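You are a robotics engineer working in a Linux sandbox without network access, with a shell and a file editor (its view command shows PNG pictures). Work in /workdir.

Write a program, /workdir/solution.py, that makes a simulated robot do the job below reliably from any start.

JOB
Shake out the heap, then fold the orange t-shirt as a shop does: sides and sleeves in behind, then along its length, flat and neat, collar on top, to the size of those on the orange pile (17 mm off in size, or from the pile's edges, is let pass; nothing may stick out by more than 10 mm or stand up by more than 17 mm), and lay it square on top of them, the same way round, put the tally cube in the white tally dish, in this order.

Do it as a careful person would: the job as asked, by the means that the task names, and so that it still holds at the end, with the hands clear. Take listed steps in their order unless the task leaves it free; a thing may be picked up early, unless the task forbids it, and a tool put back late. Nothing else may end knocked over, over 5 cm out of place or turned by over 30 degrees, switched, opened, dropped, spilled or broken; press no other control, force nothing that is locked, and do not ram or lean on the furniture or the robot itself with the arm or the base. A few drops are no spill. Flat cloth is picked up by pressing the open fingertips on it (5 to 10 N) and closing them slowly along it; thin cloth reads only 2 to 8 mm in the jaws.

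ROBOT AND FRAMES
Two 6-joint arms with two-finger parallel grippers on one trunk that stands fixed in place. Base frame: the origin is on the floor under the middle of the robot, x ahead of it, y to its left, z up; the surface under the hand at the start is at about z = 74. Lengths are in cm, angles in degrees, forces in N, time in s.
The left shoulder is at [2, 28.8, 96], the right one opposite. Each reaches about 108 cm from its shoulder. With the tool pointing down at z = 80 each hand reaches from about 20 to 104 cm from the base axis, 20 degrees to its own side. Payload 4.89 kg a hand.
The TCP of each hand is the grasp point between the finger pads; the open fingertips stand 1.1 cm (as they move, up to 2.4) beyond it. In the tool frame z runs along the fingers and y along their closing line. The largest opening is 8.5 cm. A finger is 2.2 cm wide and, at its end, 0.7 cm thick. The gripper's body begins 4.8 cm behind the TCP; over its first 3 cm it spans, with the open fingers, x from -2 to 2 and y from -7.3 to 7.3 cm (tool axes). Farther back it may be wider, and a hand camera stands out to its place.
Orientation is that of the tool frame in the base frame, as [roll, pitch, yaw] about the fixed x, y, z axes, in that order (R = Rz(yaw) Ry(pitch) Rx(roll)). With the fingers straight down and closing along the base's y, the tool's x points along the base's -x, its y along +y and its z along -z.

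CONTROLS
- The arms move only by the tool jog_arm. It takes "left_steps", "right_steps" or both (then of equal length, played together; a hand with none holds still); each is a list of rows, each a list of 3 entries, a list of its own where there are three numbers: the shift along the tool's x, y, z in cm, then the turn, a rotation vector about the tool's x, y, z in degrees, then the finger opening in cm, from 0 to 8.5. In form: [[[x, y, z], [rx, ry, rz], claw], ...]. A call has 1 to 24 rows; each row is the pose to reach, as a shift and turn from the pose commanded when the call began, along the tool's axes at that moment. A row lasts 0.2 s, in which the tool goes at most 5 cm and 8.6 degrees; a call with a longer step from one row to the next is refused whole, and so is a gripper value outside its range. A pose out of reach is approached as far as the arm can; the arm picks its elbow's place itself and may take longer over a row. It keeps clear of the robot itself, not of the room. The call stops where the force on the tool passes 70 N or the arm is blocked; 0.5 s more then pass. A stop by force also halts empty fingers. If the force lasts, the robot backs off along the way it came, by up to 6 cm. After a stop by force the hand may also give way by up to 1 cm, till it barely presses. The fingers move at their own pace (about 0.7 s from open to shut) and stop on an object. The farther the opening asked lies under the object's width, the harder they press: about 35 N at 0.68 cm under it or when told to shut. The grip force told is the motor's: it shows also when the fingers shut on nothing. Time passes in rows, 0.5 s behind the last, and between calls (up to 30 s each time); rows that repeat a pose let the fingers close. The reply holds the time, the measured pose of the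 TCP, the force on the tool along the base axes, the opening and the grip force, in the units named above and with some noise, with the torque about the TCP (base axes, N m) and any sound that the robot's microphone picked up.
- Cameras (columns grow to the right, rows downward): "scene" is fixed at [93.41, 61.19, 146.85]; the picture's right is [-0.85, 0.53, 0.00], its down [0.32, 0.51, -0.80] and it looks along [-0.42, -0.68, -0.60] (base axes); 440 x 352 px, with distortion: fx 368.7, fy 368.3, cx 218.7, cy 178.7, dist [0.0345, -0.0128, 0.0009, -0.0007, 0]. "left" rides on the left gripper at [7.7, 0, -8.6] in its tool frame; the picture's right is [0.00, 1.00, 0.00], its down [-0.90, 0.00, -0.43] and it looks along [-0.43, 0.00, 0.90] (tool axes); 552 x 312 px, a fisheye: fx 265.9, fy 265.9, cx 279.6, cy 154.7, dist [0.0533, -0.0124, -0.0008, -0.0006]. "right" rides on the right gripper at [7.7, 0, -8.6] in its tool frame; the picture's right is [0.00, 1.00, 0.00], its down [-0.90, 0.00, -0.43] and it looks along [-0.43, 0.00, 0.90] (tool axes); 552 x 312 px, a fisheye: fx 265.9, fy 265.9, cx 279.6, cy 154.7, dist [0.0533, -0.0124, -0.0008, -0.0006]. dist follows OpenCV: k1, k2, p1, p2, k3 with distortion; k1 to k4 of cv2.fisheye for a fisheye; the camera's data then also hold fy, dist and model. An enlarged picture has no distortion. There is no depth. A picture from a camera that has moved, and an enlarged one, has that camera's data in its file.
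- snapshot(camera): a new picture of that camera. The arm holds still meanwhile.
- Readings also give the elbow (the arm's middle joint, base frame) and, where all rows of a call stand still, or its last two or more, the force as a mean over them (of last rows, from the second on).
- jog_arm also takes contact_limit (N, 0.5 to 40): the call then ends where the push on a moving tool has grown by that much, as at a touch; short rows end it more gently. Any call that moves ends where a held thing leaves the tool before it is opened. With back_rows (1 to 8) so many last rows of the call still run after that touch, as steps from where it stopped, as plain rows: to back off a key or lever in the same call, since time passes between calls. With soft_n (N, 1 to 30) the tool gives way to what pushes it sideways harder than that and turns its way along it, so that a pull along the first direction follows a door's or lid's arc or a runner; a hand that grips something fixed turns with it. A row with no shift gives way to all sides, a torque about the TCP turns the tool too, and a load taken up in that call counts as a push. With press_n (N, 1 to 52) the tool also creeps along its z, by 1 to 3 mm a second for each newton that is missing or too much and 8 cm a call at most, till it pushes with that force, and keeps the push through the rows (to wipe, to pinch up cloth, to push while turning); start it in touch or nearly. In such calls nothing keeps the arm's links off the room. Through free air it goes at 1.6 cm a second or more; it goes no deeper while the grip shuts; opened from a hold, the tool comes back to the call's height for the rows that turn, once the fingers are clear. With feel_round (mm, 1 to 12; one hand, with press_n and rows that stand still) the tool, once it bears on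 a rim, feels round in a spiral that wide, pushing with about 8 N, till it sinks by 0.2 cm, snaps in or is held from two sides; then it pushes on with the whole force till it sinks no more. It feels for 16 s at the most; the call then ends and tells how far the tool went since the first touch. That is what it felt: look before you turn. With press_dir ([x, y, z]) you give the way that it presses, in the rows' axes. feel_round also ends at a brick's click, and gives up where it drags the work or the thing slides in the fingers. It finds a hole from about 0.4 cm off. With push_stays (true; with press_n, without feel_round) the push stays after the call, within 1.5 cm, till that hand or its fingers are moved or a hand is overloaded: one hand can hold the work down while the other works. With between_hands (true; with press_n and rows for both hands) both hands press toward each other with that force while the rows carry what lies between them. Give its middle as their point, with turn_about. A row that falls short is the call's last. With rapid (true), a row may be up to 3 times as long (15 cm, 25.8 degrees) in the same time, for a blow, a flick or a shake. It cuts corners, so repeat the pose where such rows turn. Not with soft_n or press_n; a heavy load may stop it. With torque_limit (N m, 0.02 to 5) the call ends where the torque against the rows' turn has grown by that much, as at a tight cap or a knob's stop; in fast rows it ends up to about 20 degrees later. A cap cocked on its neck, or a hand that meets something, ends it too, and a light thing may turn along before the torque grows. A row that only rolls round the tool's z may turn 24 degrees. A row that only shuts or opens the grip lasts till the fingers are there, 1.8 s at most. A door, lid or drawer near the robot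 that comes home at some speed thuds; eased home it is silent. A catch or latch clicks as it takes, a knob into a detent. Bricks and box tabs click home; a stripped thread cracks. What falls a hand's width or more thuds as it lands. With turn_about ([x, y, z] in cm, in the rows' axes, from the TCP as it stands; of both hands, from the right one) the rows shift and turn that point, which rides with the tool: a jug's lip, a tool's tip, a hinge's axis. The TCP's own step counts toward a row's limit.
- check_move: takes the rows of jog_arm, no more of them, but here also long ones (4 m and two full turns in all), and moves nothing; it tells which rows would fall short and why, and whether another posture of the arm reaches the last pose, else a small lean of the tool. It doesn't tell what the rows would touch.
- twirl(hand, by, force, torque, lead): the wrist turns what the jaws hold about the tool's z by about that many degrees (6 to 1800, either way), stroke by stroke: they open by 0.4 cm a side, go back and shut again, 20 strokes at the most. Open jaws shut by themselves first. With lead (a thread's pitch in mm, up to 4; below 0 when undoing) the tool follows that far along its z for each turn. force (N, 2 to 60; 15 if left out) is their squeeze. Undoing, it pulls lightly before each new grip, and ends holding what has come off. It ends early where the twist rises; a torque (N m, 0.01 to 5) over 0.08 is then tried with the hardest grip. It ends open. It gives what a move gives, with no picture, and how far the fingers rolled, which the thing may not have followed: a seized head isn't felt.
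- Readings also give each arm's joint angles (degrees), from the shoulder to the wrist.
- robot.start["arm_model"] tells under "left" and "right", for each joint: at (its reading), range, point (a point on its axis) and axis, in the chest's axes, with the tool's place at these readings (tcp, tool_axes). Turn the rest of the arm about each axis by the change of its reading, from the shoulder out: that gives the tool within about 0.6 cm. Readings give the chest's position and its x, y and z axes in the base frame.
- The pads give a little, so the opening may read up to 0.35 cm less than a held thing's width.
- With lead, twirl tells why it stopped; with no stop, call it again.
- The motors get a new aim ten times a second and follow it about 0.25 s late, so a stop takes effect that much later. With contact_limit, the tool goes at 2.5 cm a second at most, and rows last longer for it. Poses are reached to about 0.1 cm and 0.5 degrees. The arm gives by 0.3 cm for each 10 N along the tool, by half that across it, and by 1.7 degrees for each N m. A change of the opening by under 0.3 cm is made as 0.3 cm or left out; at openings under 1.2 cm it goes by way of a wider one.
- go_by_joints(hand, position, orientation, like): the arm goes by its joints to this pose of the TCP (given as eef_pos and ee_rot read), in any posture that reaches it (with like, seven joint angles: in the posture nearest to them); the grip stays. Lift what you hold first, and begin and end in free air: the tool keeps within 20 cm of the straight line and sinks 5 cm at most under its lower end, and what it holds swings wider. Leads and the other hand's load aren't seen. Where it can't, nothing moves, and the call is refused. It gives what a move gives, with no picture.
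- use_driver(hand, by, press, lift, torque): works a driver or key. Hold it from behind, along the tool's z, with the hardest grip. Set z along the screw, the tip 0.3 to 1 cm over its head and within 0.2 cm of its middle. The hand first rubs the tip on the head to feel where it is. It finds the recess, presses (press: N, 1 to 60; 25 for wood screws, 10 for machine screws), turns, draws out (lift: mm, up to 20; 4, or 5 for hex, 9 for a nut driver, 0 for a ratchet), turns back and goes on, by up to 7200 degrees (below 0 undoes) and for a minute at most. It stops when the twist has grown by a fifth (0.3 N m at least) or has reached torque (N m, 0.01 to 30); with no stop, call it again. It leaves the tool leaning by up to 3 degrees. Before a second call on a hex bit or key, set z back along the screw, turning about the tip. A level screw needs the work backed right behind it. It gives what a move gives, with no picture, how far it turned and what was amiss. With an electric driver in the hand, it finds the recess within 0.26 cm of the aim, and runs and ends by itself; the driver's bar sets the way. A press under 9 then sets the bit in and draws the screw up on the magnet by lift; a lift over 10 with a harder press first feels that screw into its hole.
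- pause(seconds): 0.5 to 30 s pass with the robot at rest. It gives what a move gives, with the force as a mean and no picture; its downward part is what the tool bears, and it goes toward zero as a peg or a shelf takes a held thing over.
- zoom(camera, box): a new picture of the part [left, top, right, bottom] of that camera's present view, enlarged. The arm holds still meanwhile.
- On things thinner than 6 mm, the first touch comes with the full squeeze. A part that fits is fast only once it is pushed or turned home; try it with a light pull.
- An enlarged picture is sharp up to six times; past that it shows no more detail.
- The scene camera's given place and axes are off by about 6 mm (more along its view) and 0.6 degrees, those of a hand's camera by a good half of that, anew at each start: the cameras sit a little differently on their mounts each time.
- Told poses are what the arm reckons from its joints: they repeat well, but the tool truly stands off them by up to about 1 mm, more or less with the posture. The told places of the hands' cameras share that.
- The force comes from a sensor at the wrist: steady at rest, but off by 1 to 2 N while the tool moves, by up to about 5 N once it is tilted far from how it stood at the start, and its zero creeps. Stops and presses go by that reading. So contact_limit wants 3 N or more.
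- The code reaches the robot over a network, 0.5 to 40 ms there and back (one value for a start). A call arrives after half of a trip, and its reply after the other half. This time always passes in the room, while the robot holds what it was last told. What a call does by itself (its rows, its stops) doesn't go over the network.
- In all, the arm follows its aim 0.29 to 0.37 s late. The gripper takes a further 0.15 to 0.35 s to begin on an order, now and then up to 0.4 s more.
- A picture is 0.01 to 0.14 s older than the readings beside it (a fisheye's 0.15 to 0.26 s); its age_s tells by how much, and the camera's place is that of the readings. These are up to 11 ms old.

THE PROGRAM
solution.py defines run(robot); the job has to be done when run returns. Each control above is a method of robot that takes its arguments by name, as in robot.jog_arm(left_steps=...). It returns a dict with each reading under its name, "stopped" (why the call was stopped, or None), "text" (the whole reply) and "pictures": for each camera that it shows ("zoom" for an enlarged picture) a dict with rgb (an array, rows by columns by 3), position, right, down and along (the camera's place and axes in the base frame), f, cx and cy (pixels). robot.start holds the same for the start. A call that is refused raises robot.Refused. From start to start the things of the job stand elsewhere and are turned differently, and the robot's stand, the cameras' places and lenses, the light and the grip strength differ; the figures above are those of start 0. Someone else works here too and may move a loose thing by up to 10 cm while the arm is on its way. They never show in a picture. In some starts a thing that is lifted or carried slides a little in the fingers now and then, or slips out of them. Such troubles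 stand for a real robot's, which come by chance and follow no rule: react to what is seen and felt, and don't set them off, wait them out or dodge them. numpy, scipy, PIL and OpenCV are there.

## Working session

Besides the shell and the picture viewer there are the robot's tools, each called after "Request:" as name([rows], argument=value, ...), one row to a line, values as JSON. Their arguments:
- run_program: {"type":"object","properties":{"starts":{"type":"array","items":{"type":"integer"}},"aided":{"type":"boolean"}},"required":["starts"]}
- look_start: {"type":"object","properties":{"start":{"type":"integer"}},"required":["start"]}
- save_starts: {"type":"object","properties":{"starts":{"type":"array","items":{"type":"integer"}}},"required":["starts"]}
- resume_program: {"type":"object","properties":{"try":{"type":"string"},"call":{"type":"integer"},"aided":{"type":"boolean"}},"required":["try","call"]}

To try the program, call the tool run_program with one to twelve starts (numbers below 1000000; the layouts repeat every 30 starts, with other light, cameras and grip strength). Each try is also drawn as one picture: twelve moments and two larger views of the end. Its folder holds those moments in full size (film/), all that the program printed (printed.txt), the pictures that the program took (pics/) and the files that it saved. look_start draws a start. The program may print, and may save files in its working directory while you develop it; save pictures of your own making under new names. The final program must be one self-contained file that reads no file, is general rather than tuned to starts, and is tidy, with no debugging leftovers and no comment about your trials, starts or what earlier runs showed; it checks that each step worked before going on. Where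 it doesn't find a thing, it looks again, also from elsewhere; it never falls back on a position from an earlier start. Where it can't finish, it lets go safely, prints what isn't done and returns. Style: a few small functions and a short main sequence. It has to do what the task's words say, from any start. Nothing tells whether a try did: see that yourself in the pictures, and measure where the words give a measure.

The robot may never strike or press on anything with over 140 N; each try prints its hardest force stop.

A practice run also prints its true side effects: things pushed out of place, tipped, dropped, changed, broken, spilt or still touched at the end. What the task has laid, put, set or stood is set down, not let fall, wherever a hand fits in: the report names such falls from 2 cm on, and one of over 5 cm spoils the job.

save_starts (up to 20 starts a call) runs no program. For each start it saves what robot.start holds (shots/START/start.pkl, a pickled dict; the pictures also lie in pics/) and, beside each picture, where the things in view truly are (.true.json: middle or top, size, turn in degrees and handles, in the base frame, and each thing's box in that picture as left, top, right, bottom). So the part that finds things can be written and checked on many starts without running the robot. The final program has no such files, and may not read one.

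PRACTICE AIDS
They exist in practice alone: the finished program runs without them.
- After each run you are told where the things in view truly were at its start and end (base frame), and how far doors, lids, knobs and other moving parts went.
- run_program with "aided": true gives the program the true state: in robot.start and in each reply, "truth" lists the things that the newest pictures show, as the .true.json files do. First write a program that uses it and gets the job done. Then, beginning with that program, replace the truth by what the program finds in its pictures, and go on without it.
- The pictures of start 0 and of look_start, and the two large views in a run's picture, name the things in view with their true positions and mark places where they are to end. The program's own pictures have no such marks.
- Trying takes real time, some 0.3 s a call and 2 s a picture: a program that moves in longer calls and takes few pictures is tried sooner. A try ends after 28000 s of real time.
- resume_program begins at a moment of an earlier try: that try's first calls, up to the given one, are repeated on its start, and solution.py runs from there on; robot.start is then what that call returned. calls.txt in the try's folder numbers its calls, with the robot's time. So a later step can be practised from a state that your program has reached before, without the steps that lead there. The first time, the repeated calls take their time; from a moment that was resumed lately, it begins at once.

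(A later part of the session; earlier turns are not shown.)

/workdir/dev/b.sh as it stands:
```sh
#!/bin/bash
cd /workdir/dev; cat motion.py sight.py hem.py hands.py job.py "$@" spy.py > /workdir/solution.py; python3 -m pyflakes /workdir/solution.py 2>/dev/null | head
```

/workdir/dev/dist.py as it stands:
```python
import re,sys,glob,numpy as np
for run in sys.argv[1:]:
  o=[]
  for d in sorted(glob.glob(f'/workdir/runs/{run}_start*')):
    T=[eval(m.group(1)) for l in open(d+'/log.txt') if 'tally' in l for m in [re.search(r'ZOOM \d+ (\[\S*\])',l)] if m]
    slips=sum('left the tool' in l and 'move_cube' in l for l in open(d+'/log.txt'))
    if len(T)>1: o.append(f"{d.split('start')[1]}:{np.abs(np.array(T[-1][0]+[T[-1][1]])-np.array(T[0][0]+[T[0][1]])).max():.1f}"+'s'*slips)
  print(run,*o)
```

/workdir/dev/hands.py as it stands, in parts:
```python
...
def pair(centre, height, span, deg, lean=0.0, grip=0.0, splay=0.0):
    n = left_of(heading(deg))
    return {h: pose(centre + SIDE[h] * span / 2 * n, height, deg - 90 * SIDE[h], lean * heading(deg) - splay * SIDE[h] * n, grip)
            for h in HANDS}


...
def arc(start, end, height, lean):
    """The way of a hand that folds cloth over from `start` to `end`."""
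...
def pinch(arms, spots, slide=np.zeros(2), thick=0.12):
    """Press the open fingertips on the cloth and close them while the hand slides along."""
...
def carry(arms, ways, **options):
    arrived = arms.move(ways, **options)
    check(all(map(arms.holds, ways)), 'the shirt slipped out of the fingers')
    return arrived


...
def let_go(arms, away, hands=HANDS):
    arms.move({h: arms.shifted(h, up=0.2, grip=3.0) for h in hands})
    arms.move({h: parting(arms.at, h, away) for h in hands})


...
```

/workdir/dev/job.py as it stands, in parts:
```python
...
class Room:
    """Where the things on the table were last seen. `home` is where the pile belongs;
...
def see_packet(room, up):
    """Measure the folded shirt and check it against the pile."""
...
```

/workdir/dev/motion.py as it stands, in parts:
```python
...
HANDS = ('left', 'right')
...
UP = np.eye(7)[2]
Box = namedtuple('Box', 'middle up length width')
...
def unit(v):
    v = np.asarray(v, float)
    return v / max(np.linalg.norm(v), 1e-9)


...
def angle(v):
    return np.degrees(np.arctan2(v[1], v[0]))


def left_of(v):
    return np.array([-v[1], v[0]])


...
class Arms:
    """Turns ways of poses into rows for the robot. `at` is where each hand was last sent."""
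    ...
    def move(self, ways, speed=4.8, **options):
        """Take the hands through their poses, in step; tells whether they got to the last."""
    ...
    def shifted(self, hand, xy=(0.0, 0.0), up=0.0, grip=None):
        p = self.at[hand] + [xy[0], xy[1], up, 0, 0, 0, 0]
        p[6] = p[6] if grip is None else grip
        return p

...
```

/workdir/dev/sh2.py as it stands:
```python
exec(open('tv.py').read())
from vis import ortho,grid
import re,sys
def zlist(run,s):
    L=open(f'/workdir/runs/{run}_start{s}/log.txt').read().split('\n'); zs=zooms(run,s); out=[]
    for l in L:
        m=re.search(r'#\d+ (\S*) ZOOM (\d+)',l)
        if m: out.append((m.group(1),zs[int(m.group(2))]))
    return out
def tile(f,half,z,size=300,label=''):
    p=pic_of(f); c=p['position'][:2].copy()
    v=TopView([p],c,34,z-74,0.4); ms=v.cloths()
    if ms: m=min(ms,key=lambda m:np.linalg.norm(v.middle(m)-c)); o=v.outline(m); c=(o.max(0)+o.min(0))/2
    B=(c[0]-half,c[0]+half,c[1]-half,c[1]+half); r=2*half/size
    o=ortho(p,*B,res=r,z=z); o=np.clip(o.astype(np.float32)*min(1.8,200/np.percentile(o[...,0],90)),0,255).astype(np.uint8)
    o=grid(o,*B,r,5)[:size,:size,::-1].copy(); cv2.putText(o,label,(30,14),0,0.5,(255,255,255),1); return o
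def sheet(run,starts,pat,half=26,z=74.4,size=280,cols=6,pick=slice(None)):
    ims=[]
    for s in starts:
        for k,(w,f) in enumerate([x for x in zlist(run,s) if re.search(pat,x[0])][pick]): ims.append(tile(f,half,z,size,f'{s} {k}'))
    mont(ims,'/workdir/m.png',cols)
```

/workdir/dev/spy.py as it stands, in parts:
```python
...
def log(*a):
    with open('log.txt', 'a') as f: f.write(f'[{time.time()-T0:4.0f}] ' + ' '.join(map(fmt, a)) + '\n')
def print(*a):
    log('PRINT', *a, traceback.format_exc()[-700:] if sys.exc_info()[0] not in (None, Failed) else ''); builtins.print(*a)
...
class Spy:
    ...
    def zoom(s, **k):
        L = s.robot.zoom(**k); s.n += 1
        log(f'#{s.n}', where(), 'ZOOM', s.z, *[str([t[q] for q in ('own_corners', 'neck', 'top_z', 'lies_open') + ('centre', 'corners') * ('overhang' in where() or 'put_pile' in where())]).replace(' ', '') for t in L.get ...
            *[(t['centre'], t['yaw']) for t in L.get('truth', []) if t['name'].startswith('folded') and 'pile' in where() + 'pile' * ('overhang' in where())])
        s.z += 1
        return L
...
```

View /workdir/m.png

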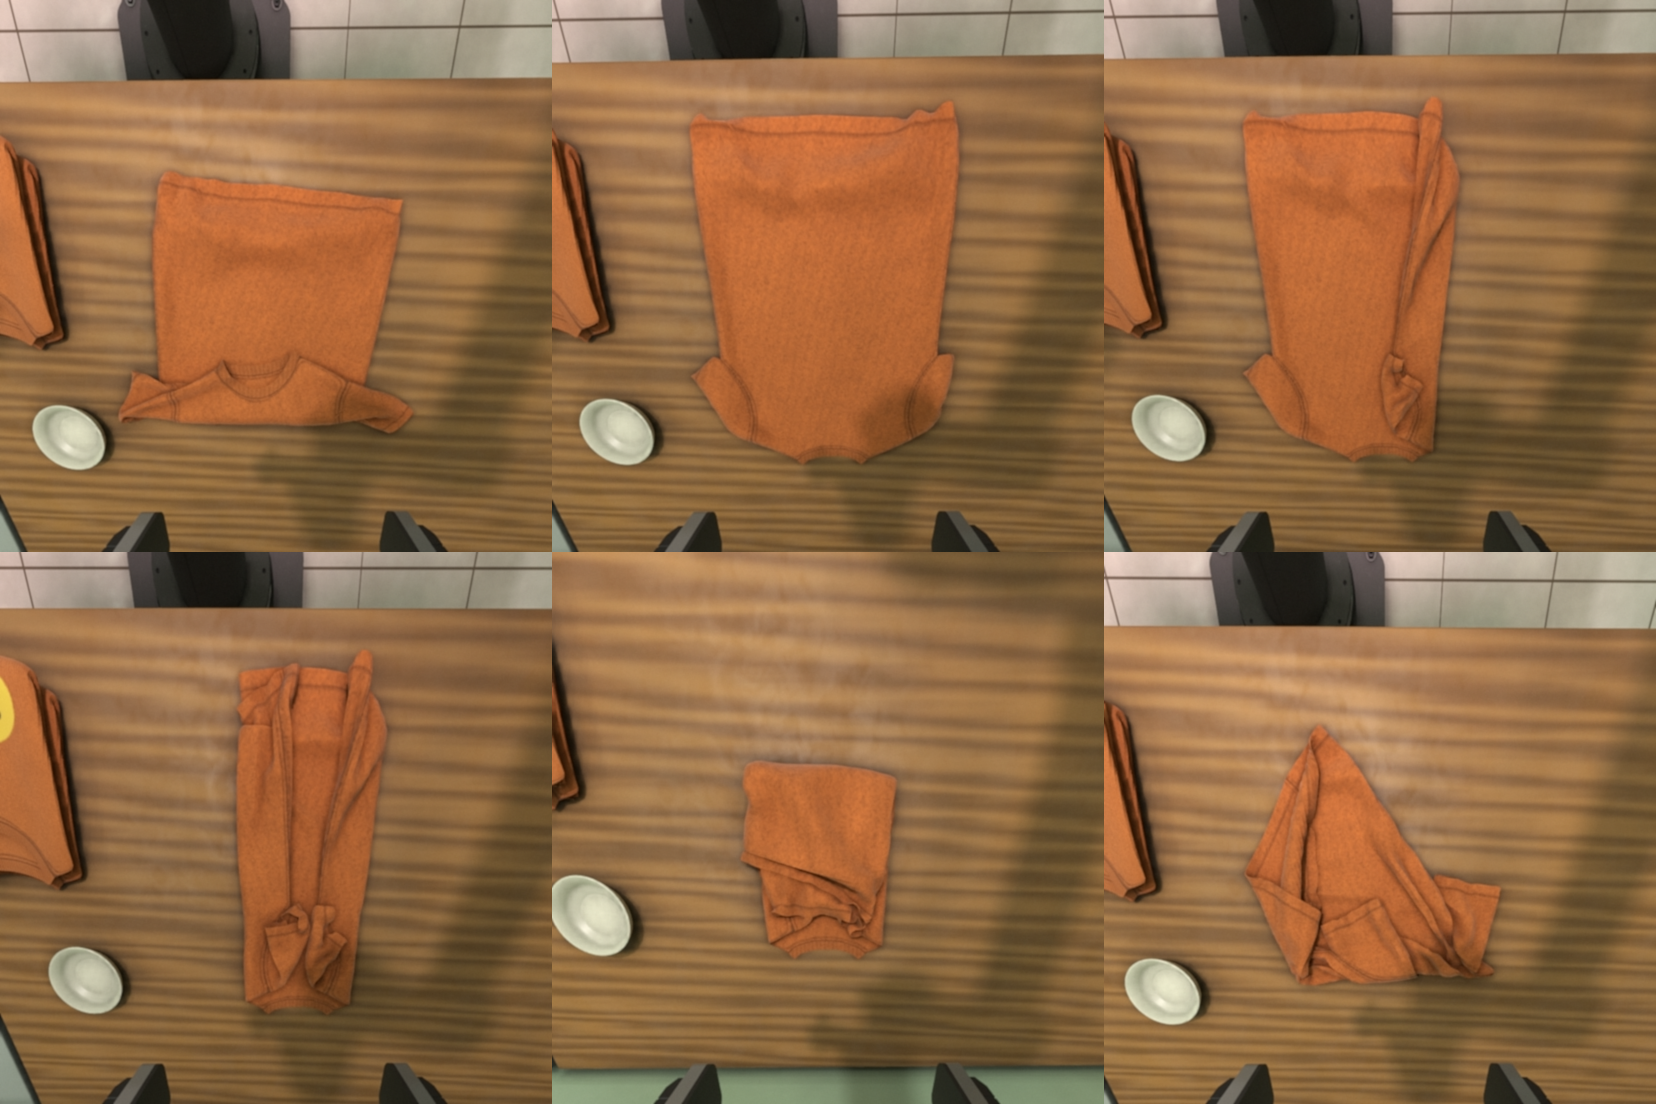

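```bash
cd /workdir; cat > /tmp/w.py <<'E'
import re,glob
rows=[]
for f in sorted(glob.glob('runs/0[23]*_start*/log.txt')):
    L=open(f).read().split('\n')
    for i,l in enumerate(L):
        if 'fold_length/carry' in l:
            w0=re.findall(r' w([\d.]+)',L[i-1]); w1=re.findall(r' w([\d.]+)',l)
            F=re.findall(r'F\[[^,]*,[^,]*, ([-\d.]+)\]',L[i-1]); Fp=re.findall(r'F\[[^,]*,[^,]*, ([-\d.]+)\]',L[i-2])
            n=sum('fold_length/pinch' in x for x in L[i-12:i])
            z=[x for x in L[i:i+8] if 'ZOOM' in x]; b=[x for x in L[i:i+9] if 'fit_box' in x]
            if not z or not b or len(w1)<2: continue
            m=re.search(r'ZOOM \d+ (\[\S*\])',z[0])
            own=eval(m.group(1)) if m else None
            rows.append((min(map(float,w1)),f[5:-8],w0,w1,Fp,F,n,b[0].split()[-2:], own and (own[0][:2],own[1][0])))
            break
for r in sorted(rows,key=lambda r:r[0])[:40]: print(*r)
print(len(rows))
E
python3 /tmp/w.py
```

```text
0.15 021_start13 ['0.2', '0.27'] ['0.15', '0.27'] ['7.3', '5.7'] ['9.8', '6.9'] 3 ['22.61', '17.53'] ([[91.8, 25.2, 74.4], [89.4, 28.4, 75.6]], 92.6)
0.16 035_start1298 ['0.41', '0.16'] ['0.35', '0.16'] ['3.4', '4.3'] ['6.3', '8.0'] 3 ['24.43', '17.94'] ([[75.4, 10.4, 75.8], [82.9, 24.6, 76.4]], 85.6)
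0.19 031_start1217 ['0.51', '0.24'] ['0.51', '0.19'] ['4.5', '6.1'] ['6.5', '10.0'] 3 ['22.62', '17.92'] ([[72.1, 18.1, 75.6], [73.9, 24.7, 76.7]], 76.1)
0.22 035_start1313 ['0.22', '0.41'] ['0.22', '0.37'] ['0.8', '4.6'] ['10.1', '7.6'] 3 ['21.4', '18.15'] ([[91.0, 0.5, 74.5], [85.9, 6.8, 75.3]], 90.6)
0.23 020_start22 ['0.29', '0.56'] ['0.23', '0.52'] ['3.4', '3.8'] ['6.8', '7.5'] 3 ['21.86', '17.85'] ([[85.9, -8.3, 74.6], [84.9, -2.1, 74.4]], 86.3)
0.23 020_start6 ['0.27', '0.48'] ['0.23', '0.4'] ['3.0', '4.9'] ['5.9', '8.4'] 3 ['22.82', '17.57'] ([[73.3, 7.3, 74.5], [73.3, 11.9, 74.9]], 76.0)
0.23 032_start1256 ['0.23', '0.52'] ['0.23', '0.48'] ['-0.5', '7.5'] ['3.5', '6.6'] 3 ['22.66', '18.75'] ([[74.7, -25.2, 74.5], [68.6, -18.4, 75.4]], 75.3)
0.24 020_start13 ['0.68', '0.24'] ['0.68', '0.24'] ['6.3', '4.0'] ['8.1', '5.1'] 3 ['23.06', '18.39'] ([[77.6, 16.4, 77.2], [83.9, 27.5, 76.6]], 88.5)
0.24 033_start1260 ['0.24', '0.48'] ['0.24', '0.43'] ['6.7', '5.6'] ['9.8', '10.4'] 3 ['21.91', '18.44'] ([[89.0, -5.9, 74.5], [86.4, 2.6, 75.9]], 88.9)
0.24 035_start1317 ['0.24', '0.4'] ['0.24', '0.36'] ['1.2', '6.5'] ['7.0', '8.4'] 3 ['21.47', '18.24'] ([[94.9, -2.2, 74.5], [93.9, 4.4, 75.1]], 96.0)
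0.25 035_start1294 ['0.43', '0.25'] ['0.4', '0.25'] ['5.7', '1.0'] ['6.3', '19.7'] 3 ['22.43', '18.49'] ([[79.6, -15.6, 76.3], [82.3, -7.9, 76.1]], 83.3)
0.28 021_start15 ['0.28', '0.31'] ['0.28', '0.31'] ['5.0', '3.4'] ['6.8', '7.8'] 3 ['21.56', '18.73'] ([[90.0, -4.0, 74.6], [90.1, 5.6, 74.7]], 90.6)
0.28 021_start21 ['0.28', '0.64'] ['0.28', '0.53'] ['3.4', '1.8'] ['6.8', '5.1'] 3 ['21.63', '18.17'] ([[98.6, 3.7, 74.5], [91.8, 8.6, 75.2]], 96.6)
0.28 035_start1303 ['0.32', '0.32'] ['0.28', '0.32'] ['3.9', '5.0'] ['8.9', '7.0'] 3 ['21.56', '18.07'] ([[94.0, 22.6, 74.7], [91.6, 29.9, 74.4]], 92.4)
0.29 020_start27 ['0.29', '0.38'] ['0.29', '0.38'] ['5.0', '6.3'] ['8.1', '7.8'] 3 ['23.63', '18.6'] ([[97.0, -4.2, 74.2], [89.6, 8.5, 75.4]], 94.0)
0.29 021_start10 ['0.29', '0.35'] ['0.29', '0.32'] ['2.2', '2.3'] ['8.8', '7.9'] 3 ['20.99', '18.17'] ([[91.3, -2.7, 74.8], [87.8, 5.2, 75.5]], 91.0)
0.29 031_start1220 ['0.29', '0.35'] ['0.29', '0.35'] ['0.7', '1.6'] ['3.6', '7.2'] 3 ['21.7', '19.5'] ([[98.9, -1.9, 74.7], [94.6, 3.2, 76.3]], 99.7)
0.29 035_start1293 ['0.29', '0.31'] ['0.29', '0.31'] ['6.4', '4.3'] ['6.0', '8.6'] 3 ['21.49', '18.31'] ([[90.2, -2.3, 74.7], [89.9, 4.5, 74.7]], 91.2)
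0.29 035_start1305 ['0.29', '0.4'] ['0.29', '0.4'] ['4.6', '6.8'] ['9.4', '8.4'] 3 ['21.59', '17.87'] ([[90.8, -2.5, 74.4], [89.9, 1.5, 74.6]], 91.5)
0.3 033_start1286 ['0.3', '0.49'] ['0.3', '0.46'] ['6.0', '5.7'] ['7.5', '7.2'] 3 ['21.99', '18.48'] ([[75.9, -25.7, 74.7], [74.5, -19.4, 75.8]], 76.2)
0.31 031_start1200 ['0.4', '0.31'] ['0.4', '0.31'] ['4.2', '7.2'] ['7.4', '9.0'] 3 ['22.2', '18.34'] ([[87.8, -6.6, 74.7], [87.3, -0.4, 74.4]], 88.7)
0.31 031_start1228 ['0.37', '0.68'] ['0.31', '0.61'] ['4.2', '4.7'] ['9.1', '7.6'] 3 ['22.64', '18.43'] ([[80.3, 7.5, 74.4], [78.9, 13.2, 75.0]], 81.7)
0.31 032_start1273 ['0.55', '0.36'] ['0.53', '0.31'] ['5.5', '2.0'] ['9.4', '8.0'] 3 ['21.85', '17.65'] ([[91.9, 25.0, 74.5], [91.9, 29.6, 74.5]], 92.3)
0.31 033_start1264 ['0.43', '0.31'] ['0.41', '0.31'] ['1.2', '4.3'] ['7.2', '9.1'] 3 ['22.35', '18.02'] ([[84.1, -14.4, 74.8], [84.0, -7.9, 74.5]], 85.6)
0.31 033_start1273 ['0.55', '0.36'] ['0.55', '0.31'] ['3.6', '5.7'] ['8.7', '9.4'] 3 ['21.65', '17.38'] ([[92.4, 25.2, 74.5], [91.6, 29.6, 74.8]], 92.4)
0.32 020_start18 ['0.38', '0.35'] ['0.38', '0.32'] ['0.9', '7.2'] ['6.1', '9.0'] 3 ['22.84', '18.59'] ([[71.3, -0.9, 76.7], [66.9, 8.5, 75.7]], 73.1)
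0.32 021_start17 ['0.32', '0.32'] ['0.32', '0.32'] ['3.0', '5.4'] ['8.3', '8.0'] 3 ['22.08', '18.25'] ([[76.8, 23.1, 74.4], [76.8, 28.5, 74.6]], 78.1)
0.32 031_start1208 ['0.32', '0.36'] ['0.32', '0.32'] ['3.0', '3.6'] ['7.6', '8.7'] 3 ['23.1', '17.7'] ([[81.6, 15.1, 75.9], [82.0, 20.9, 75.9]], 85.3)
0.32 031_start1218 ['0.32', '0.41'] ['0.32', '0.35'] ['7.0', '5.3'] ['8.1', '5.0'] 3 ['22.11', '17.9'] ([[75.5, -2.3, 74.6], [72.2, 6.0, 75.0]], 76.7)
0.32 032_start1237 ['0.32', '0.5'] ['0.32', '0.47'] ['1.3', '6.9'] ['7.0', '9.4'] 3 ['22.51', '17.8'] ([[79.5, 11.7, 74.9], [79.0, 16.7, 75.3]], 81.0)
0.32 033_start1261 ['0.32', '0.36'] ['0.32', '0.36'] ['3.0', '4.8'] ['7.0', '6.6'] 3 ['21.9', '17.91'] ([[99.2, -1.9, 75.0], [98.5, 5.4, 75.3]], 100.0)
0.32 033_start1268 ['0.52', '0.32'] ['0.52', '0.32'] ['3.7', '5.5'] ['8.1', '8.1'] 3 ['22.17', '17.63'] ([[84.4, 13.5, 76.1], [84.4, 21.4, 77.2]], 86.2)
0.32 033_start1280 ['0.36', '0.32'] ['0.36', '0.32'] ['2.3', '3.1'] ['9.3', '6.1'] 3 ['21.24', '18.32'] ([[100.6, -0.5, 74.5], [98.5, 3.6, 74.4]], 100.4)
0.32 033_start1282 ['0.36', '0.44'] ['0.32', '0.44'] ['3.8', '4.4'] ['7.4', '9.9'] 3 ['22.4', '17.83'] ([[86.8, -11.1, 74.8], [84.9, -5.0, 75.0]], 87.1)
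0.33 031_start1207 ['0.53', '0.33'] ['0.53', '0.33'] ['2.6', '5.3'] ['6.5', '7.6'] 3 ['22.09', '17.45'] ([[79.0, 11.7, 74.7], [80.0, 16.9, 74.4]], 81.0)
0.33 033_start1287 ['0.33', '0.33'] ['0.33', '0.33'] ['2.0', '5.3'] ['9.7', '7.3'] 3 ['21.86', '18.57'] ([[94.8, -2.7, 74.7], [93.7, 3.5, 74.5]], 95.8)
0.34 021_start24 ['0.53', '0.42'] ['0.49', '0.34'] ['2.7', '3.7'] ['7.5', '7.6'] 3 ['21.36', '17.97'] ([[91.5, -7.5, 74.8], [91.6, -2.3, 74.8]], 90.8)
0.35 031_start1226 ['0.43', '0.35'] ['0.43', '0.35'] ['3.9', '6.3'] ['7.4', '8.9'] 3 ['22.87', '18.7'] ([[73.5, -29.2, 75.6], [74.2, -20.8, 75.0]], 76.3)
0.35 035_start1299 ['0.35', '0.35'] ['0.35', '0.35'] ['3.9', '0.0'] ['9.6', '3.8'] 3 ['22.05', '18.25'] ([[79.7, 9.6, 74.7], [80.1, 16.9, 74.7]], 81.4)
0.36 020_start5 ['0.36', '0.48'] ['0.36', '0.45'] ['4.4', '5.2'] ['7.9', '7.2'] 3 ['22.5', '17.85'] ([[80.9, 1.3, 75.1], [79.8, 9.1, 75.0]], 81.4)
69
```

```bash
cd /workdir/dev; python3 fin.py 035 1303 1317 1291 1310 1294 1293 1295 1299 1305 1313 1319; python3 dist.py 035; grep -l "PRINT\|STOP" ../runs/035_start*/log.txt; grep -h "STOP" ../runs/035_start*/log.txt | grep -v "as much as was asked" | cut -c1-300; tail -22 ../runs/035_start1298/log.txt | cut -c1-260; python3 ev.py 035 1303 1317 1291 1310 1294 1293 1295 1299 1305 1313 1319
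```

```text
1303 21.6x18.1 21.2x17.7 near [-11.    8.3 -10.7  -8.6] far [  8.5   8.8   9.8 -10. ] nk [10.  -0.1] mid [-1.2 -0.5] top 81.1
1317 21.5x18.2 21.5x17.8 near [-11.6   8.  -11.4  -8.4] far [ 8.5  9.5 10.1 -9.1] nk [10.4 -0.3] mid [-1.4 -0.2] top 81.4
1291 21.5x18.0 21.2x17.3 near [-10.2   8.3 -10.7  -8.5] far [10.3  7.8 10.5 -9. ] nk [10.7 -0.1] mid [-1.1 -0.4] top 81.2
1310 21.3x18.2 21.6x17.9 near [-10.5   8.4 -11.1  -8.7] far [ 9.8  9.2  9.9 -8.5] nk [10.5  0.3] mid [-1.4 -0.2] top 81.5
1294 22.4x18.5 22.1x18.4 near [-11.7   7.2 -11.4  -8.9] far [ 8.9  9.7 11.1 -9.2] nk [10.9 -0.2] mid [-1.3 -0.7] top 81.4
1293 21.5x18.3 21.4x17.5 near [-11.    8.  -10.9  -8.6] far [ 9.7  9.4 11.4 -8.2] nk [11.1  0.4] mid [-1.1  0.1] top 81.4
1295 22.3x18.5 22.1x17.8 near [-12.3   7.9 -11.7  -8. ] far [ 9.9  7.9 11.  -8.2] nk [10.6 -1. ] mid [-2.1  0.1] top 81.6
1299 22.1x18.2 21.6x17.9 near [-10.3   8.8 -11.4  -8.1] far [ 9.5  9.1 10.9 -8.8] nk [10.8 -0.8] mid [-1.1 -0.1] top 81.2
1305 21.6x17.9 21.9x17.6 near [-11.9   7.9 -11.6  -8.6] far [ 8.5  9.1 10.3 -8.7] nk [9.9 0.2] mid [-1.9 -0.3] top 81.6
1313 21.4x18.1 20.9x17.6 near [ -9.6   8.4 -11.1  -8.8] far [11.5  7.  10.9 -9.5] nk [11.2 -1.7] mid [-0.6 -0.7] top 81.6
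1319 22.5x18.1 22.1x17.6 near [-11.    8.4 -10.7  -8.4] far [ 9.4  9.1 11.2 -9. ] nk [11.2 -0.4] mid [-1.4 -0.2] top 81.7
[-11.    8.2 -11.2  -8.5   9.5   8.8  10.7  -8.9  10.7  -0.3  -1.3  -0.3  81.4]
[0.8 0.4 0.4 0.3 0.9 0.8 0.5 0.5 0.4 0.6 0.4 0.3 0.2]
035 1291:0.0 1293:0.0 1294:0.0 1295:0.0 1299:0.0 1303:0.0 1305:0.0 1310:0.0 1313:0.0 1317:0.0ss 1319:0.0
../runs/035_start1291/log.txt
../runs/035_start1293/log.txt
../runs/035_start1294/log.txt
../runs/035_start1295/log.txt
../runs/035_start1298/log.txt
../runs/035_start1299/log.txt
../runs/035_start1303/log.txt
../runs/035_start1305/log.txt
../runs/035_start1310/log.txt
../runs/035_start1313/log.txt
../runs/035_start1317/log.txt
../runs/035_start1319/log.txt
[1971] #79 stack/turn_round/slide t 173.9 l [74.4, 2.7, 7.1, 1.2, 0.2, -0.1] F[0.3, -0.4, -1.0] w8.53 STOP stopped in row 2 (left hand): the held thing left the tool; the commanded pose is now the measured one
[2422] #90 stack/turn_round/slide t 191.6 l [74.4, 2.9, 6.7, 101.3, 0.2, -0.1] F[0.3, 0.1, -1.1] w8.53 STOP stopped in row 2 (left hand): the held thing left the tool; the commanded pose is now the measured one
[2145] #84 stack/turn_round/slide t 178.6 l [65.6, 1.9, 6.7, 100.0, -0.3, -0.2] F[0.5, 0.2, -0.3] w8.47 STOP stopped in row 2 (left hand): the held thing left the tool; the commanded pose is now the measured one
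[2007] #84 stack/turn_round/slide t 179.2 r [61.0, -10.9, 6.8, 95.9, 0.0, -0.2] F[0.3, 0.1, -0.5] w8.5 STOP stopped in row 2 (right hand): the held thing left the tool; the commanded pose is now the measured one
[2083] #83 stack/turn_round/slide t 176.6 l [57.5, 4.6, 6.5, 100.5, 0.2, -0.1] F[-1.2, 0.1, 0.4] w8.47 STOP stopped in row 2 (left hand): the held thing left the tool; the commanded pose is now the measured one
[2072] #81 stack/turn_round/slide t 172.5 l [55.9, 15.0, 6.8, 101.8, 0.0, -0.1] F[0.0, 0.2, -0.5] w8.48 STOP stopped in row 2 (left hand): the held thing left the tool; the commanded pose is now the measured one
[2335] #105 stack/turn_round/slide t 233.0 l [66.9, 24.0, 6.7, 108.8, 0.0, -0.1] F[-1.1, -0.5, 0.0] w8.51 STOP stopped in row 2 (left hand): the held thing left the tool; the commanded pose is now the measured one
[2106] #85 stack/turn_round/slide t 185.0 r [66.1, -0.5, 6.7, 101.1, 0.0, -0.1] F[-0.8, -0.3, -0.7] w8.48 STOP stopped in row 2 (right hand): the held thing left the tool; the commanded pose is now the measured one
[1986] #82 stack/turn_round/slide t 180.7 l [74.1, 9.1, 7.0, 1.0, 0.2, -0.1] F[0.1, 0.5, -0.7] w8.52 STOP stopped in row 2 (left hand): the held thing left the tool; the commanded pose is now the measured one
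[2469] #93 stack/turn_round/slide t 198.3 l [74.1, 9.1, 6.8, 100.7, 0.2, 0.1] F[0.1, 0.4, 0.0] w8.52 STOP stopped in row 2 (left hand): the held thing left the tool; the commanded pose is now the measured one
[2052] #83 stack/turn_round/slide t 182.9 l [65.6, 3.3, 6.8, 100.9, 0.1, 0.2] F[-0.3, -1.2, -0.4] w8.47 STOP stopped in row 2 (left hand): the held thing left the tool; the commanded pose is now the measured one
[1919] #82 stack/turn_round/slide t 172.6 l [70.8, 1.1, 6.8, 1.8, 0.4, 0.2] F[0.2, 0.4, -0.1] w8.52 STOP stopped in row 2 (left hand): the held thing left the tool; the commanded pose is now the measured one
[2343] #93 stack/turn_round/slide t 189.8 l [70.6, 1.0, 6.9, 101.5, 0.1, -0.2] F[0.2, -0.5, 0.2] w8.52 STOP stopped in row 2 (left hand): the held thing left the tool; the commanded pose is now the measured one
[3120] #140 tally/tally/move_cube t 298.7 l [64.8, 23.9, 4.8, -0.2, -0.3, 0.4] F[0.2, -0.2, -0.4] w0.0 STOP stopped in row 7 (left hand): the held thing left the tool; the commanded pose is now the measured one
[3153] #150 tally/tally/move_cube t 322.0 l [63.0, 3.0, 4.8, 0.3, 0.1, 0.1] F[0.0, -0.2, -0.3] w0.0 STOP stopped in row 12 (left hand): the held thing left the tool; the commanded pose is now the measured one
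[2037] #81 stack/turn_round/slide t 178.4 l [55.7, 15.8, 6.7, 104.3, -0.0, -0.0] F[0.0, -0.5, -1.6] w8.52 STOP stopped in row 2 (left hand): the held thing left the tool; the commanded pose is now the measured one
[3244] #118 shake_and_fold/fold/spread/see_shirt ZOOM 26 [[[77.8,10.1,74.5],[67.1,0.1,74.3],[70.1,30.7,75.2],[54.1,20.3,74.3]],[75.6,34.4,74.2],78.5,0.46]
[3244]   = fit_hem [62.25, 8.49] [0.79, 0.61] 1.73
[3244]   = fit_body [64.88, 3.94] [0.35, 0.94] 35.15 27.18
[3244]   = fit_hem [62.25, 8.49] [0.79, 0.61] 1.73
[3244] PRINT Not done: folding the shirt and laying it on the pile (the hem does not lie open) 
[3253] #119 put_pile_back/push_pile/push t 274.1 l [38.0, 30.1, 25.1, -44.9, 0.2, 0.1] F[-1.3, 0.8, -0.1] w4.08 r [52.9, -32.5, 4.0, 83.6, 2.0, 17.9] F[0.2, -0.2, -0.4] w8.53 
[3272] #120 put_pile_back/push_pile/push t 277.2 r [55.3, -8.1, -0.5, 83.6, 2.0, 17.9] F[-0.2, 0.1, 0.0] w8.53 
[3275] #121 put_pile_back/push_pile/push t 279.5 r [54.8, -13.0, 14.0, 83.6, 2.0, 17.9] F[0.2, 0.4, -0.6] w8.53 
[3280] #122 put_pile_back/push_pile/see_pile t 283.7 l [64.1, 1.0, 31.9, -0.1, -0.1, 0.0] F[-1.3, 1.0, -0.2] w8.53 r [44.1, -36.9, 25.0, 45.0, 0.3, 0.3] F[0.0, -0.1, -0.6] w4.05 
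[3282] #123 put_pile_back/push_pile/see_pile ZOOM 27 [[[77.9,10.0,74.4],[67.9,7.3,74.3],[70.1,30.7,75.2],[54.1,20.2,74.3]],[75.6,34.4,74.2],79.8,0.42,[71.7,17.6,75.2],[[53.6,19.2,74.2],[74.1,-3.3,74.2],[81.7,29.4,75.7],[79.2,36.6,74.8]]] ([55.8, 1.7, 77.1] -93
[3286] #124 put_pile_back/push_pile/see_pile/survey t 287.0 l [67.6, 44.0, 45.0, -0.2, -0.1, 0.0] F[-1.1, 0.7, -0.8] w8.53 r [67.8, -43.9, 44.9, -0.2, -0.2, -0.2] F[0.1, 0.0, -0.3] w8.53 
[3288] #125 put_pile_back/push_pile/see_pile/survey ZOOM 28 [[[77.9,10.0,74.4],[67.9,7.3,74.3],[70.1,30.7,75.2],[54.1,20.2,74.3]],[75.6,34.4,74.2],79.8,0.42,[71.7,17.6,75.2],[[53.6,19.2,74.2],[74.1,-3.3,74.2],[81.7,29.4,75.7],[79.2,36.6,74.8]]]
[3289] #126 put_pile_back/push_pile/see_pile/survey ZOOM 29 [[[77.9,10.0,74.4],[67.9,7.3,74.3],[70.1,30.7,75.2],[54.1,20.2,74.3]],[75.6,34.4,74.2],79.8,0.42,[71.7,17.6,75.2],[[53.6,19.2,74.2],[74.1,-3.3,74.2],[81.7,29.4,75.7],[79.2,36.6,74.8]]]
[3294] #127 put_pile_back/push_pile/see_pile/survey t 289.9 l [57.8, 22.0, 45.0, 0.4, -0.1, -0.1] F[-0.7, 1.7, 0.8] w8.53 r [57.6, -22.0, 45.0, 0.3, 0.1, -0.1] F[-0.1, -0.6, 0.0] w8.53 
[3296] #128 put_pile_back/push_pile/see_pile/survey ZOOM 30 [[[77.9,10.0,74.4],[67.9,7.3,74.3],[70.1,30.7,75.2],[54.1,20.2,74.3]],[75.6,34.4,74.2],79.8,0.42,[71.7,17.6,75.2],[[53.6,19.2,74.2],[74.1,-3.3,74.2],[81.7,29.4,75.7],[79.2,36.6,74.8]]]
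[3298] #129 put_pile_back/push_pile/see_pile/survey ZOOM 31 [[[77.9,10.0,74.4],[67.9,7.3,74.3],[70.1,30.7,75.2],[54.1,20.2,74.3]],[75.6,34.4,74.2],79.8,0.42,[71.7,17.6,75.2],[[53.6,19.2,74.2],[74.1,-3.3,74.2],[81.7,29.4,75.7],[79.2,36.6,74.8]]]
[3303] #130 put_pile_back/push_pile/see_pile/survey t 293.3 l [73.8, 59.9, 45.1, -0.2, 0.2, 0.2] F[-0.6, 0.7, -0.1] w8.53 r [73.7, -60.0, 44.9, -0.1, 0.0, 0.3] F[0.0, 0.1, -0.1] w8.53 
[3304] #131 put_pile_back/push_pile/see_pile/survey ZOOM 32 [[[77.9,10.0,74.4],[67.9,7.3,74.3],[70.1,30.7,75.2],[54.1,20.2,74.3]],[75.6,34.4,74.2],79.8,0.42,[71.7,17.6,75.2],[[53.6,19.2,74.2],[74.1,-3.3,74.2],[81.7,29.4,75.7],[79.2,36.6,74.8]]]
[3305] #132 put_pile_back/push_pile/see_pile/survey ZOOM 33 [[[77.9,10.0,74.4],[67.9,7.3,74.3],[70.1,30.7,75.2],[54.1,20.2,74.3]],[75.6,34.4,74.2],79.8,0.42,[71.7,17.6,75.2],[[53.6,19.2,74.2],[74.1,-3.3,74.2],[81.7,29.4,75.7],[79.2,36.6,74.8]]]
[3306] PRINT Not done: pushing the pile back to its place (could not find the pile) 
[3306] PRINT Not done: putting the cube in the dish 
[3307] #133  t 294.4 l [73.8, 59.9, 45.1, -0.2, 0.2, 0.2] F[-0.6, 0.7, -0.1] w8.53 r [73.7, -60.0, 44.9, -0.1, 0.0, 0.3] F[0.0, 0.1, 0.0] w8.53 
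```

View /workdir/m.png

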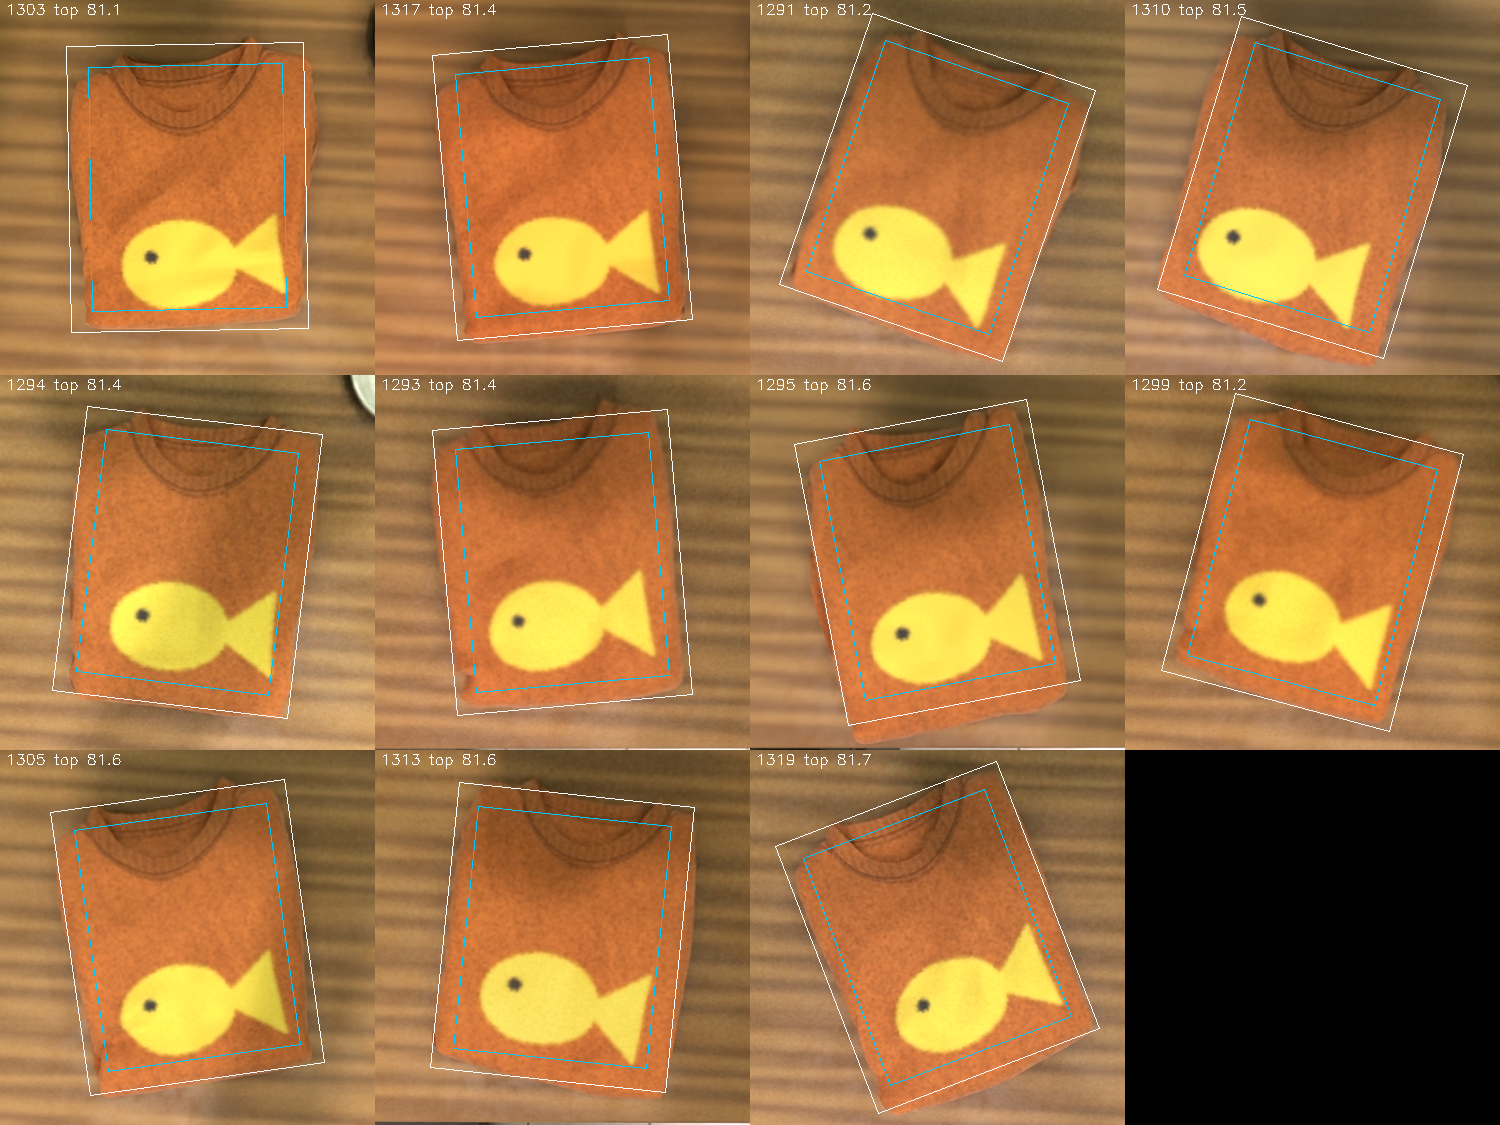

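```bash
cd /workdir/dev; sed -n 74,84p ../runs/035_start1298/calls.txt | cut -c1-200; cat > exp.py <<'E'


def run(robot):
    arms = Arms(robot); room = Room(arms)
    arms.camera_error['left'] = np.array([-0.33, -0.02, 1.03])
    room.pile = Box(np.array([54.31, -19.74]), unit([1, -0.1]), 21.02, 17.18)
    strip = Box(np.array([43.8, 19.31]), unit([1.0, -0.008]), 42.49, 18.01)
    for h in HANDS: arms.at[h][6] = 0; arms.at[h][2] -= 0.25
    spots = pair(strip.middle + 1.4 * strip.up, 0.1, strip.width - 4.5, angle(strip.up), grip=4.0, splay=10)
    slide = 1.9 * strip.up
    arms.move({'right': arms.shifted('right', -slide / 2, 0.5, 4.0)})
    pinch(arms, {'right': spots['right'] - 0.2 * UP}, slide, 0.27)
    shift = 2 * (strip.length - room.pile.length - 5.1) * strip.up - 0.35 * left_of(strip.up)
    carry(arms, {h: arc(arms.at[h], arms.at[h][:2] + shift, 2.5, 20) for h in HANDS}, speed=3)
    let_go(arms, strip.up)
    room.places['shirt'] = strip.middle + (strip.length - 11) * strip.up
    see_packet(room, strip.up)
E
./b.sh exp.py
```

```text
74 169.8 s jog_arm
75 175.0 s jog_arm
76 175.0 s zoom
77 178.5 s jog_arm
78 179.6 s jog_arm
79 181.4 s jog_arm
80 185.4 s jog_arm
81 186.8 s jog_arm
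82 188.1 s jog_arm
83 193.5 s jog_arm
84 193.5 s zoom
```

Request:
resume_program(try="035_start1298", call=79, aided=true)

```text
start 1298: the program ran to its end; ended at 205 s after 13 calls; force stops 0; side effects: child tee pile was pushed out of place; picture: runs/036_start1298/film.png
truly, at the start (base frame, cm): orange t-shirt middle [67.3, 43.8, 77.2], its own corners (two of the hem, then the upper outer ends) [[75.1, 45.5, 74.1], [68.1, 43.6, 74.1], [61.0, 52.9, 74.1], [73.9, 37.1, 74.1]], the middle of its top edge [58.7, 44.8, 74.5], 21% lying open; tally cube middle [53.9, 70.8, 75.2], turned 94.0 degrees; white tally dish top [80.0, -14.7, 74.3], turned -29.0 degrees; folded orange t-shirt middle [56.6, 1.0, 77.1], turned -97.0 degrees; folded orange t-shirt middle [57.6, 0.6, 75.0], turned -99.0 degrees; white tally dish middle [80.0, -14.7, 75.7], turned -29.0 degrees
truly, at the end (base frame, cm): orange t-shirt middle [73.4, 19.1, 75.4], its own corners (two of the hem, then the upper outer ends) [[81.7, 15.7, 75.6], [83.0, 24.6, 76.2], [75.4, 25.3, 75.5], [73.3, 15.2, 75.8]], the middle of its top edge [85.6, 19.2, 74.3], 29% lying open; tally cube middle [53.9, 70.8, 75.2], turned 94.0 degrees; white tally dish top [80.0, -14.7, 74.3], turned -29.0 degrees; folded orange t-shirt middle [54.5, -19.7, 77.1], turned -97.0 degrees; folded orange t-shirt middle [55.4, -20.6, 75.0], turned -100.0 degrees; white tally dish middle [80.0, -14.7, 75.7], turned -29.0 degrees
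```

```bash
cd /workdir/runs/036_start1298; cut -c1-260 log.txt; cp $(ls pics/*zoom.png | tail -1) /workdir/m.png
```

```text
[ 869] #1  t 182.8 r [46.0, 12.5, 0.6, 89.8, 0.0, 10.1] F[0.3, -0.1, 0.1] w3.97 
[ 883] #2 pinch t 184.2 r [45.2, 12.5, 2.5, 89.8, -0.1, 9.8] F[-0.6, 0.1, 0.3] w3.97 
[ 892] #3 pinch t 185.2 r [45.2, 12.6, 0.3, 89.8, 0.4, 9.8] F[-0.4, 0.0, 8.2] w4.0 
[ 911] #4 pinch t 187.1 r [47.1, 12.5, 0.5, 89.7, 0.2, 9.7] F[-3.1, -0.4, 10.7] w0.24 
[ 924] #5 pinch t 188.5 r [46.1, 12.5, 0.6, 89.7, 0.2, 9.7] F[0.3, -0.2, -0.3] w4.05 
[ 938] #6 pinch t 189.9 r [45.1, 12.5, 2.3, 89.8, 0.1, 9.7] F[-0.2, 0.2, 0.6] w4.05 
[ 948] #7 pinch t 190.9 r [45.3, 12.5, 0.2, 89.7, 0.7, 9.7] F[0.7, -1.1, 9.7] w4.13 
[ 967] #8 pinch t 192.8 r [47.0, 12.5, 0.4, 89.6, 0.4, 9.7] F[-4.5, -0.1, 14.4] w0.32 
[1025] #9 carry t 196.8 l [79.9, 25.4, 2.4, -90.5, -20.3, -9.7] F[-1.2, 0.3, -0.9] w0.35 r [79.8, 12.0, 2.5, 89.6, -9.5, 17.8] F[0.7, 0.3, 0.2] w0.32 
[1041] #10 let_go t 198.2 l [79.9, 25.4, 2.6, -90.5, -20.3, -9.7] F[0.2, -0.2, -0.6] w2.97 r [79.8, 12.0, 2.6, 89.6, -9.5, 17.8] F[0.8, -0.2, 0.2] w3.0 
[1054] #11 let_go t 199.5 l [84.0, 28.9, 9.5, -90.5, -20.2, -9.7] F[0.3, 0.0, -1.1] w2.97 r [83.8, 8.4, 9.6, 89.5, -4.9, 21.1] F[1.0, 0.1, -0.1] w3.0 
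[1061] #12 see_packet/see_shirt t 204.9 l [82.1, 19.3, 35.8, -0.0, -0.2, 0.3] F[-1.5, 0.3, -0.1] w8.53 r [55.1, -18.6, 25.0, 45.3, -0.2, -0.2] F[0.3, -0.2, -0.3] w4.0 
[1064] #13 see_packet/see_shirt ZOOM 0 [[[81.7,15.7,75.6],[83.0,24.6,76.2],[75.4,25.3,75.5],[73.3,15.2,75.8]],[85.6,19.2,74.3],78.5,0.29]
[1064]   = fit_box [74.61, 18.84] [1.0, 0.01] 23.38 18.28
```

View /workdir/m.png

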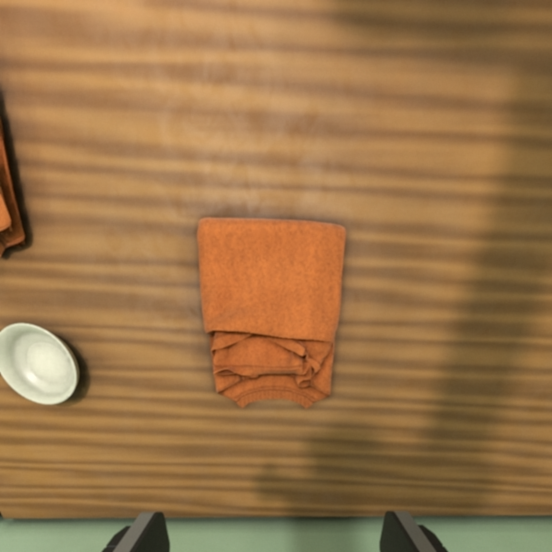

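```bash
cd /workdir/dev; cat pk.py; cat > /tmp/pk2.py <<'E'
import re,glob,sys
from PIL import Image,ImageDraw
ims=[]
for d in sorted(glob.glob(f'/workdir/runs/{sys.argv[1]}_start*')):
    L=open(d+'/log.txt').read().split('\n'); fs=sorted(glob.glob(d+'/pics/*zoom.png'))
    for i,l in enumerate(L):
        if 'fold_length/carry' in l: w=re.findall(r' w([\d.]+)',l)
        if 'see_packet' in l and 'ZOOM' in l and 'fit_box' in L[i+1]:
            k=int(re.search(r'ZOOM (\d+)',l).group(1))
            a=Image.open(fs[k-1]).crop((190,70,410,490)).resize((165,315)); b=Image.open(fs[k]).crop((160,180,390,440)).resize((279,315))
            im=Image.new('RGB',(444,315)); im.paste(a,(0,0)); im.paste(b,(165,0))
            ImageDraw.Draw(im).text((170,3),f"{d[-4:]} {w} {L[i+1].split()[-2:]}",fill='white'); ims.append(im); break
m=Image.new('RGB',(444*4,315*((len(ims)+3)//4)))
for i,im in enumerate(ims): m.paste(im,(444*(i%4),315*(i//4)))
m.save('/workdir/m.png')
E
python3 /tmp/pk2.py 035
```

```text
exec(open('sh2.py').read())
def packet(run,s,which,size=300,half=14):
    Z=zlist(run,s); L=open(f'/workdir/runs/{run}_start{s}/log.txt').read().split('\n')
    idx=[i for i,l in enumerate(L) if 'ZOOM' in l]; ks=[k for k,i in enumerate(idx) if 'see_packet' in L[i] and 'fit_box' in L[i+1]]
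    k=ks[which]; c,up=[np.array(eval(x)) for x in re.findall(r'\[-?[\d.]+, -?[\d.]+\]',L[idx[k]+1])]
    p=pic_of(Z[k][1]); B=(c[0]-half,c[0]+half,c[1]-half,c[1]+half); r=2*half/size
    o=ortho(p,*B,res=r,z=75.5); o=np.clip(o.astype(np.float32)*min(1.8,220/np.percentile(o[...,0],90)),0,255).astype(np.uint8)[:size,:size,::-1].copy()
    a,b=[float(x)/2 for x in L[idx[k]+1].split()[-2:]]
    pts=[c+i*a*up+j*b*left_of(up) for i,j in ((1,1),(1,-1),(-1,-1),(-1,1))]
    cv2.polylines(o,[np.int32([[(B[3]-q[1])/r,(B[1]-q[0])/r] for q in pts])],True,(255,255,255),1)
    cv2.putText(o,f'{s}',(5,14),0,0.5,(255,255,255),1); return o
S=sys.argv[3:]; mont([packet(sys.argv[1],s,int(sys.argv[2]),400) for s in S],"/workdir/m.png",4)
```

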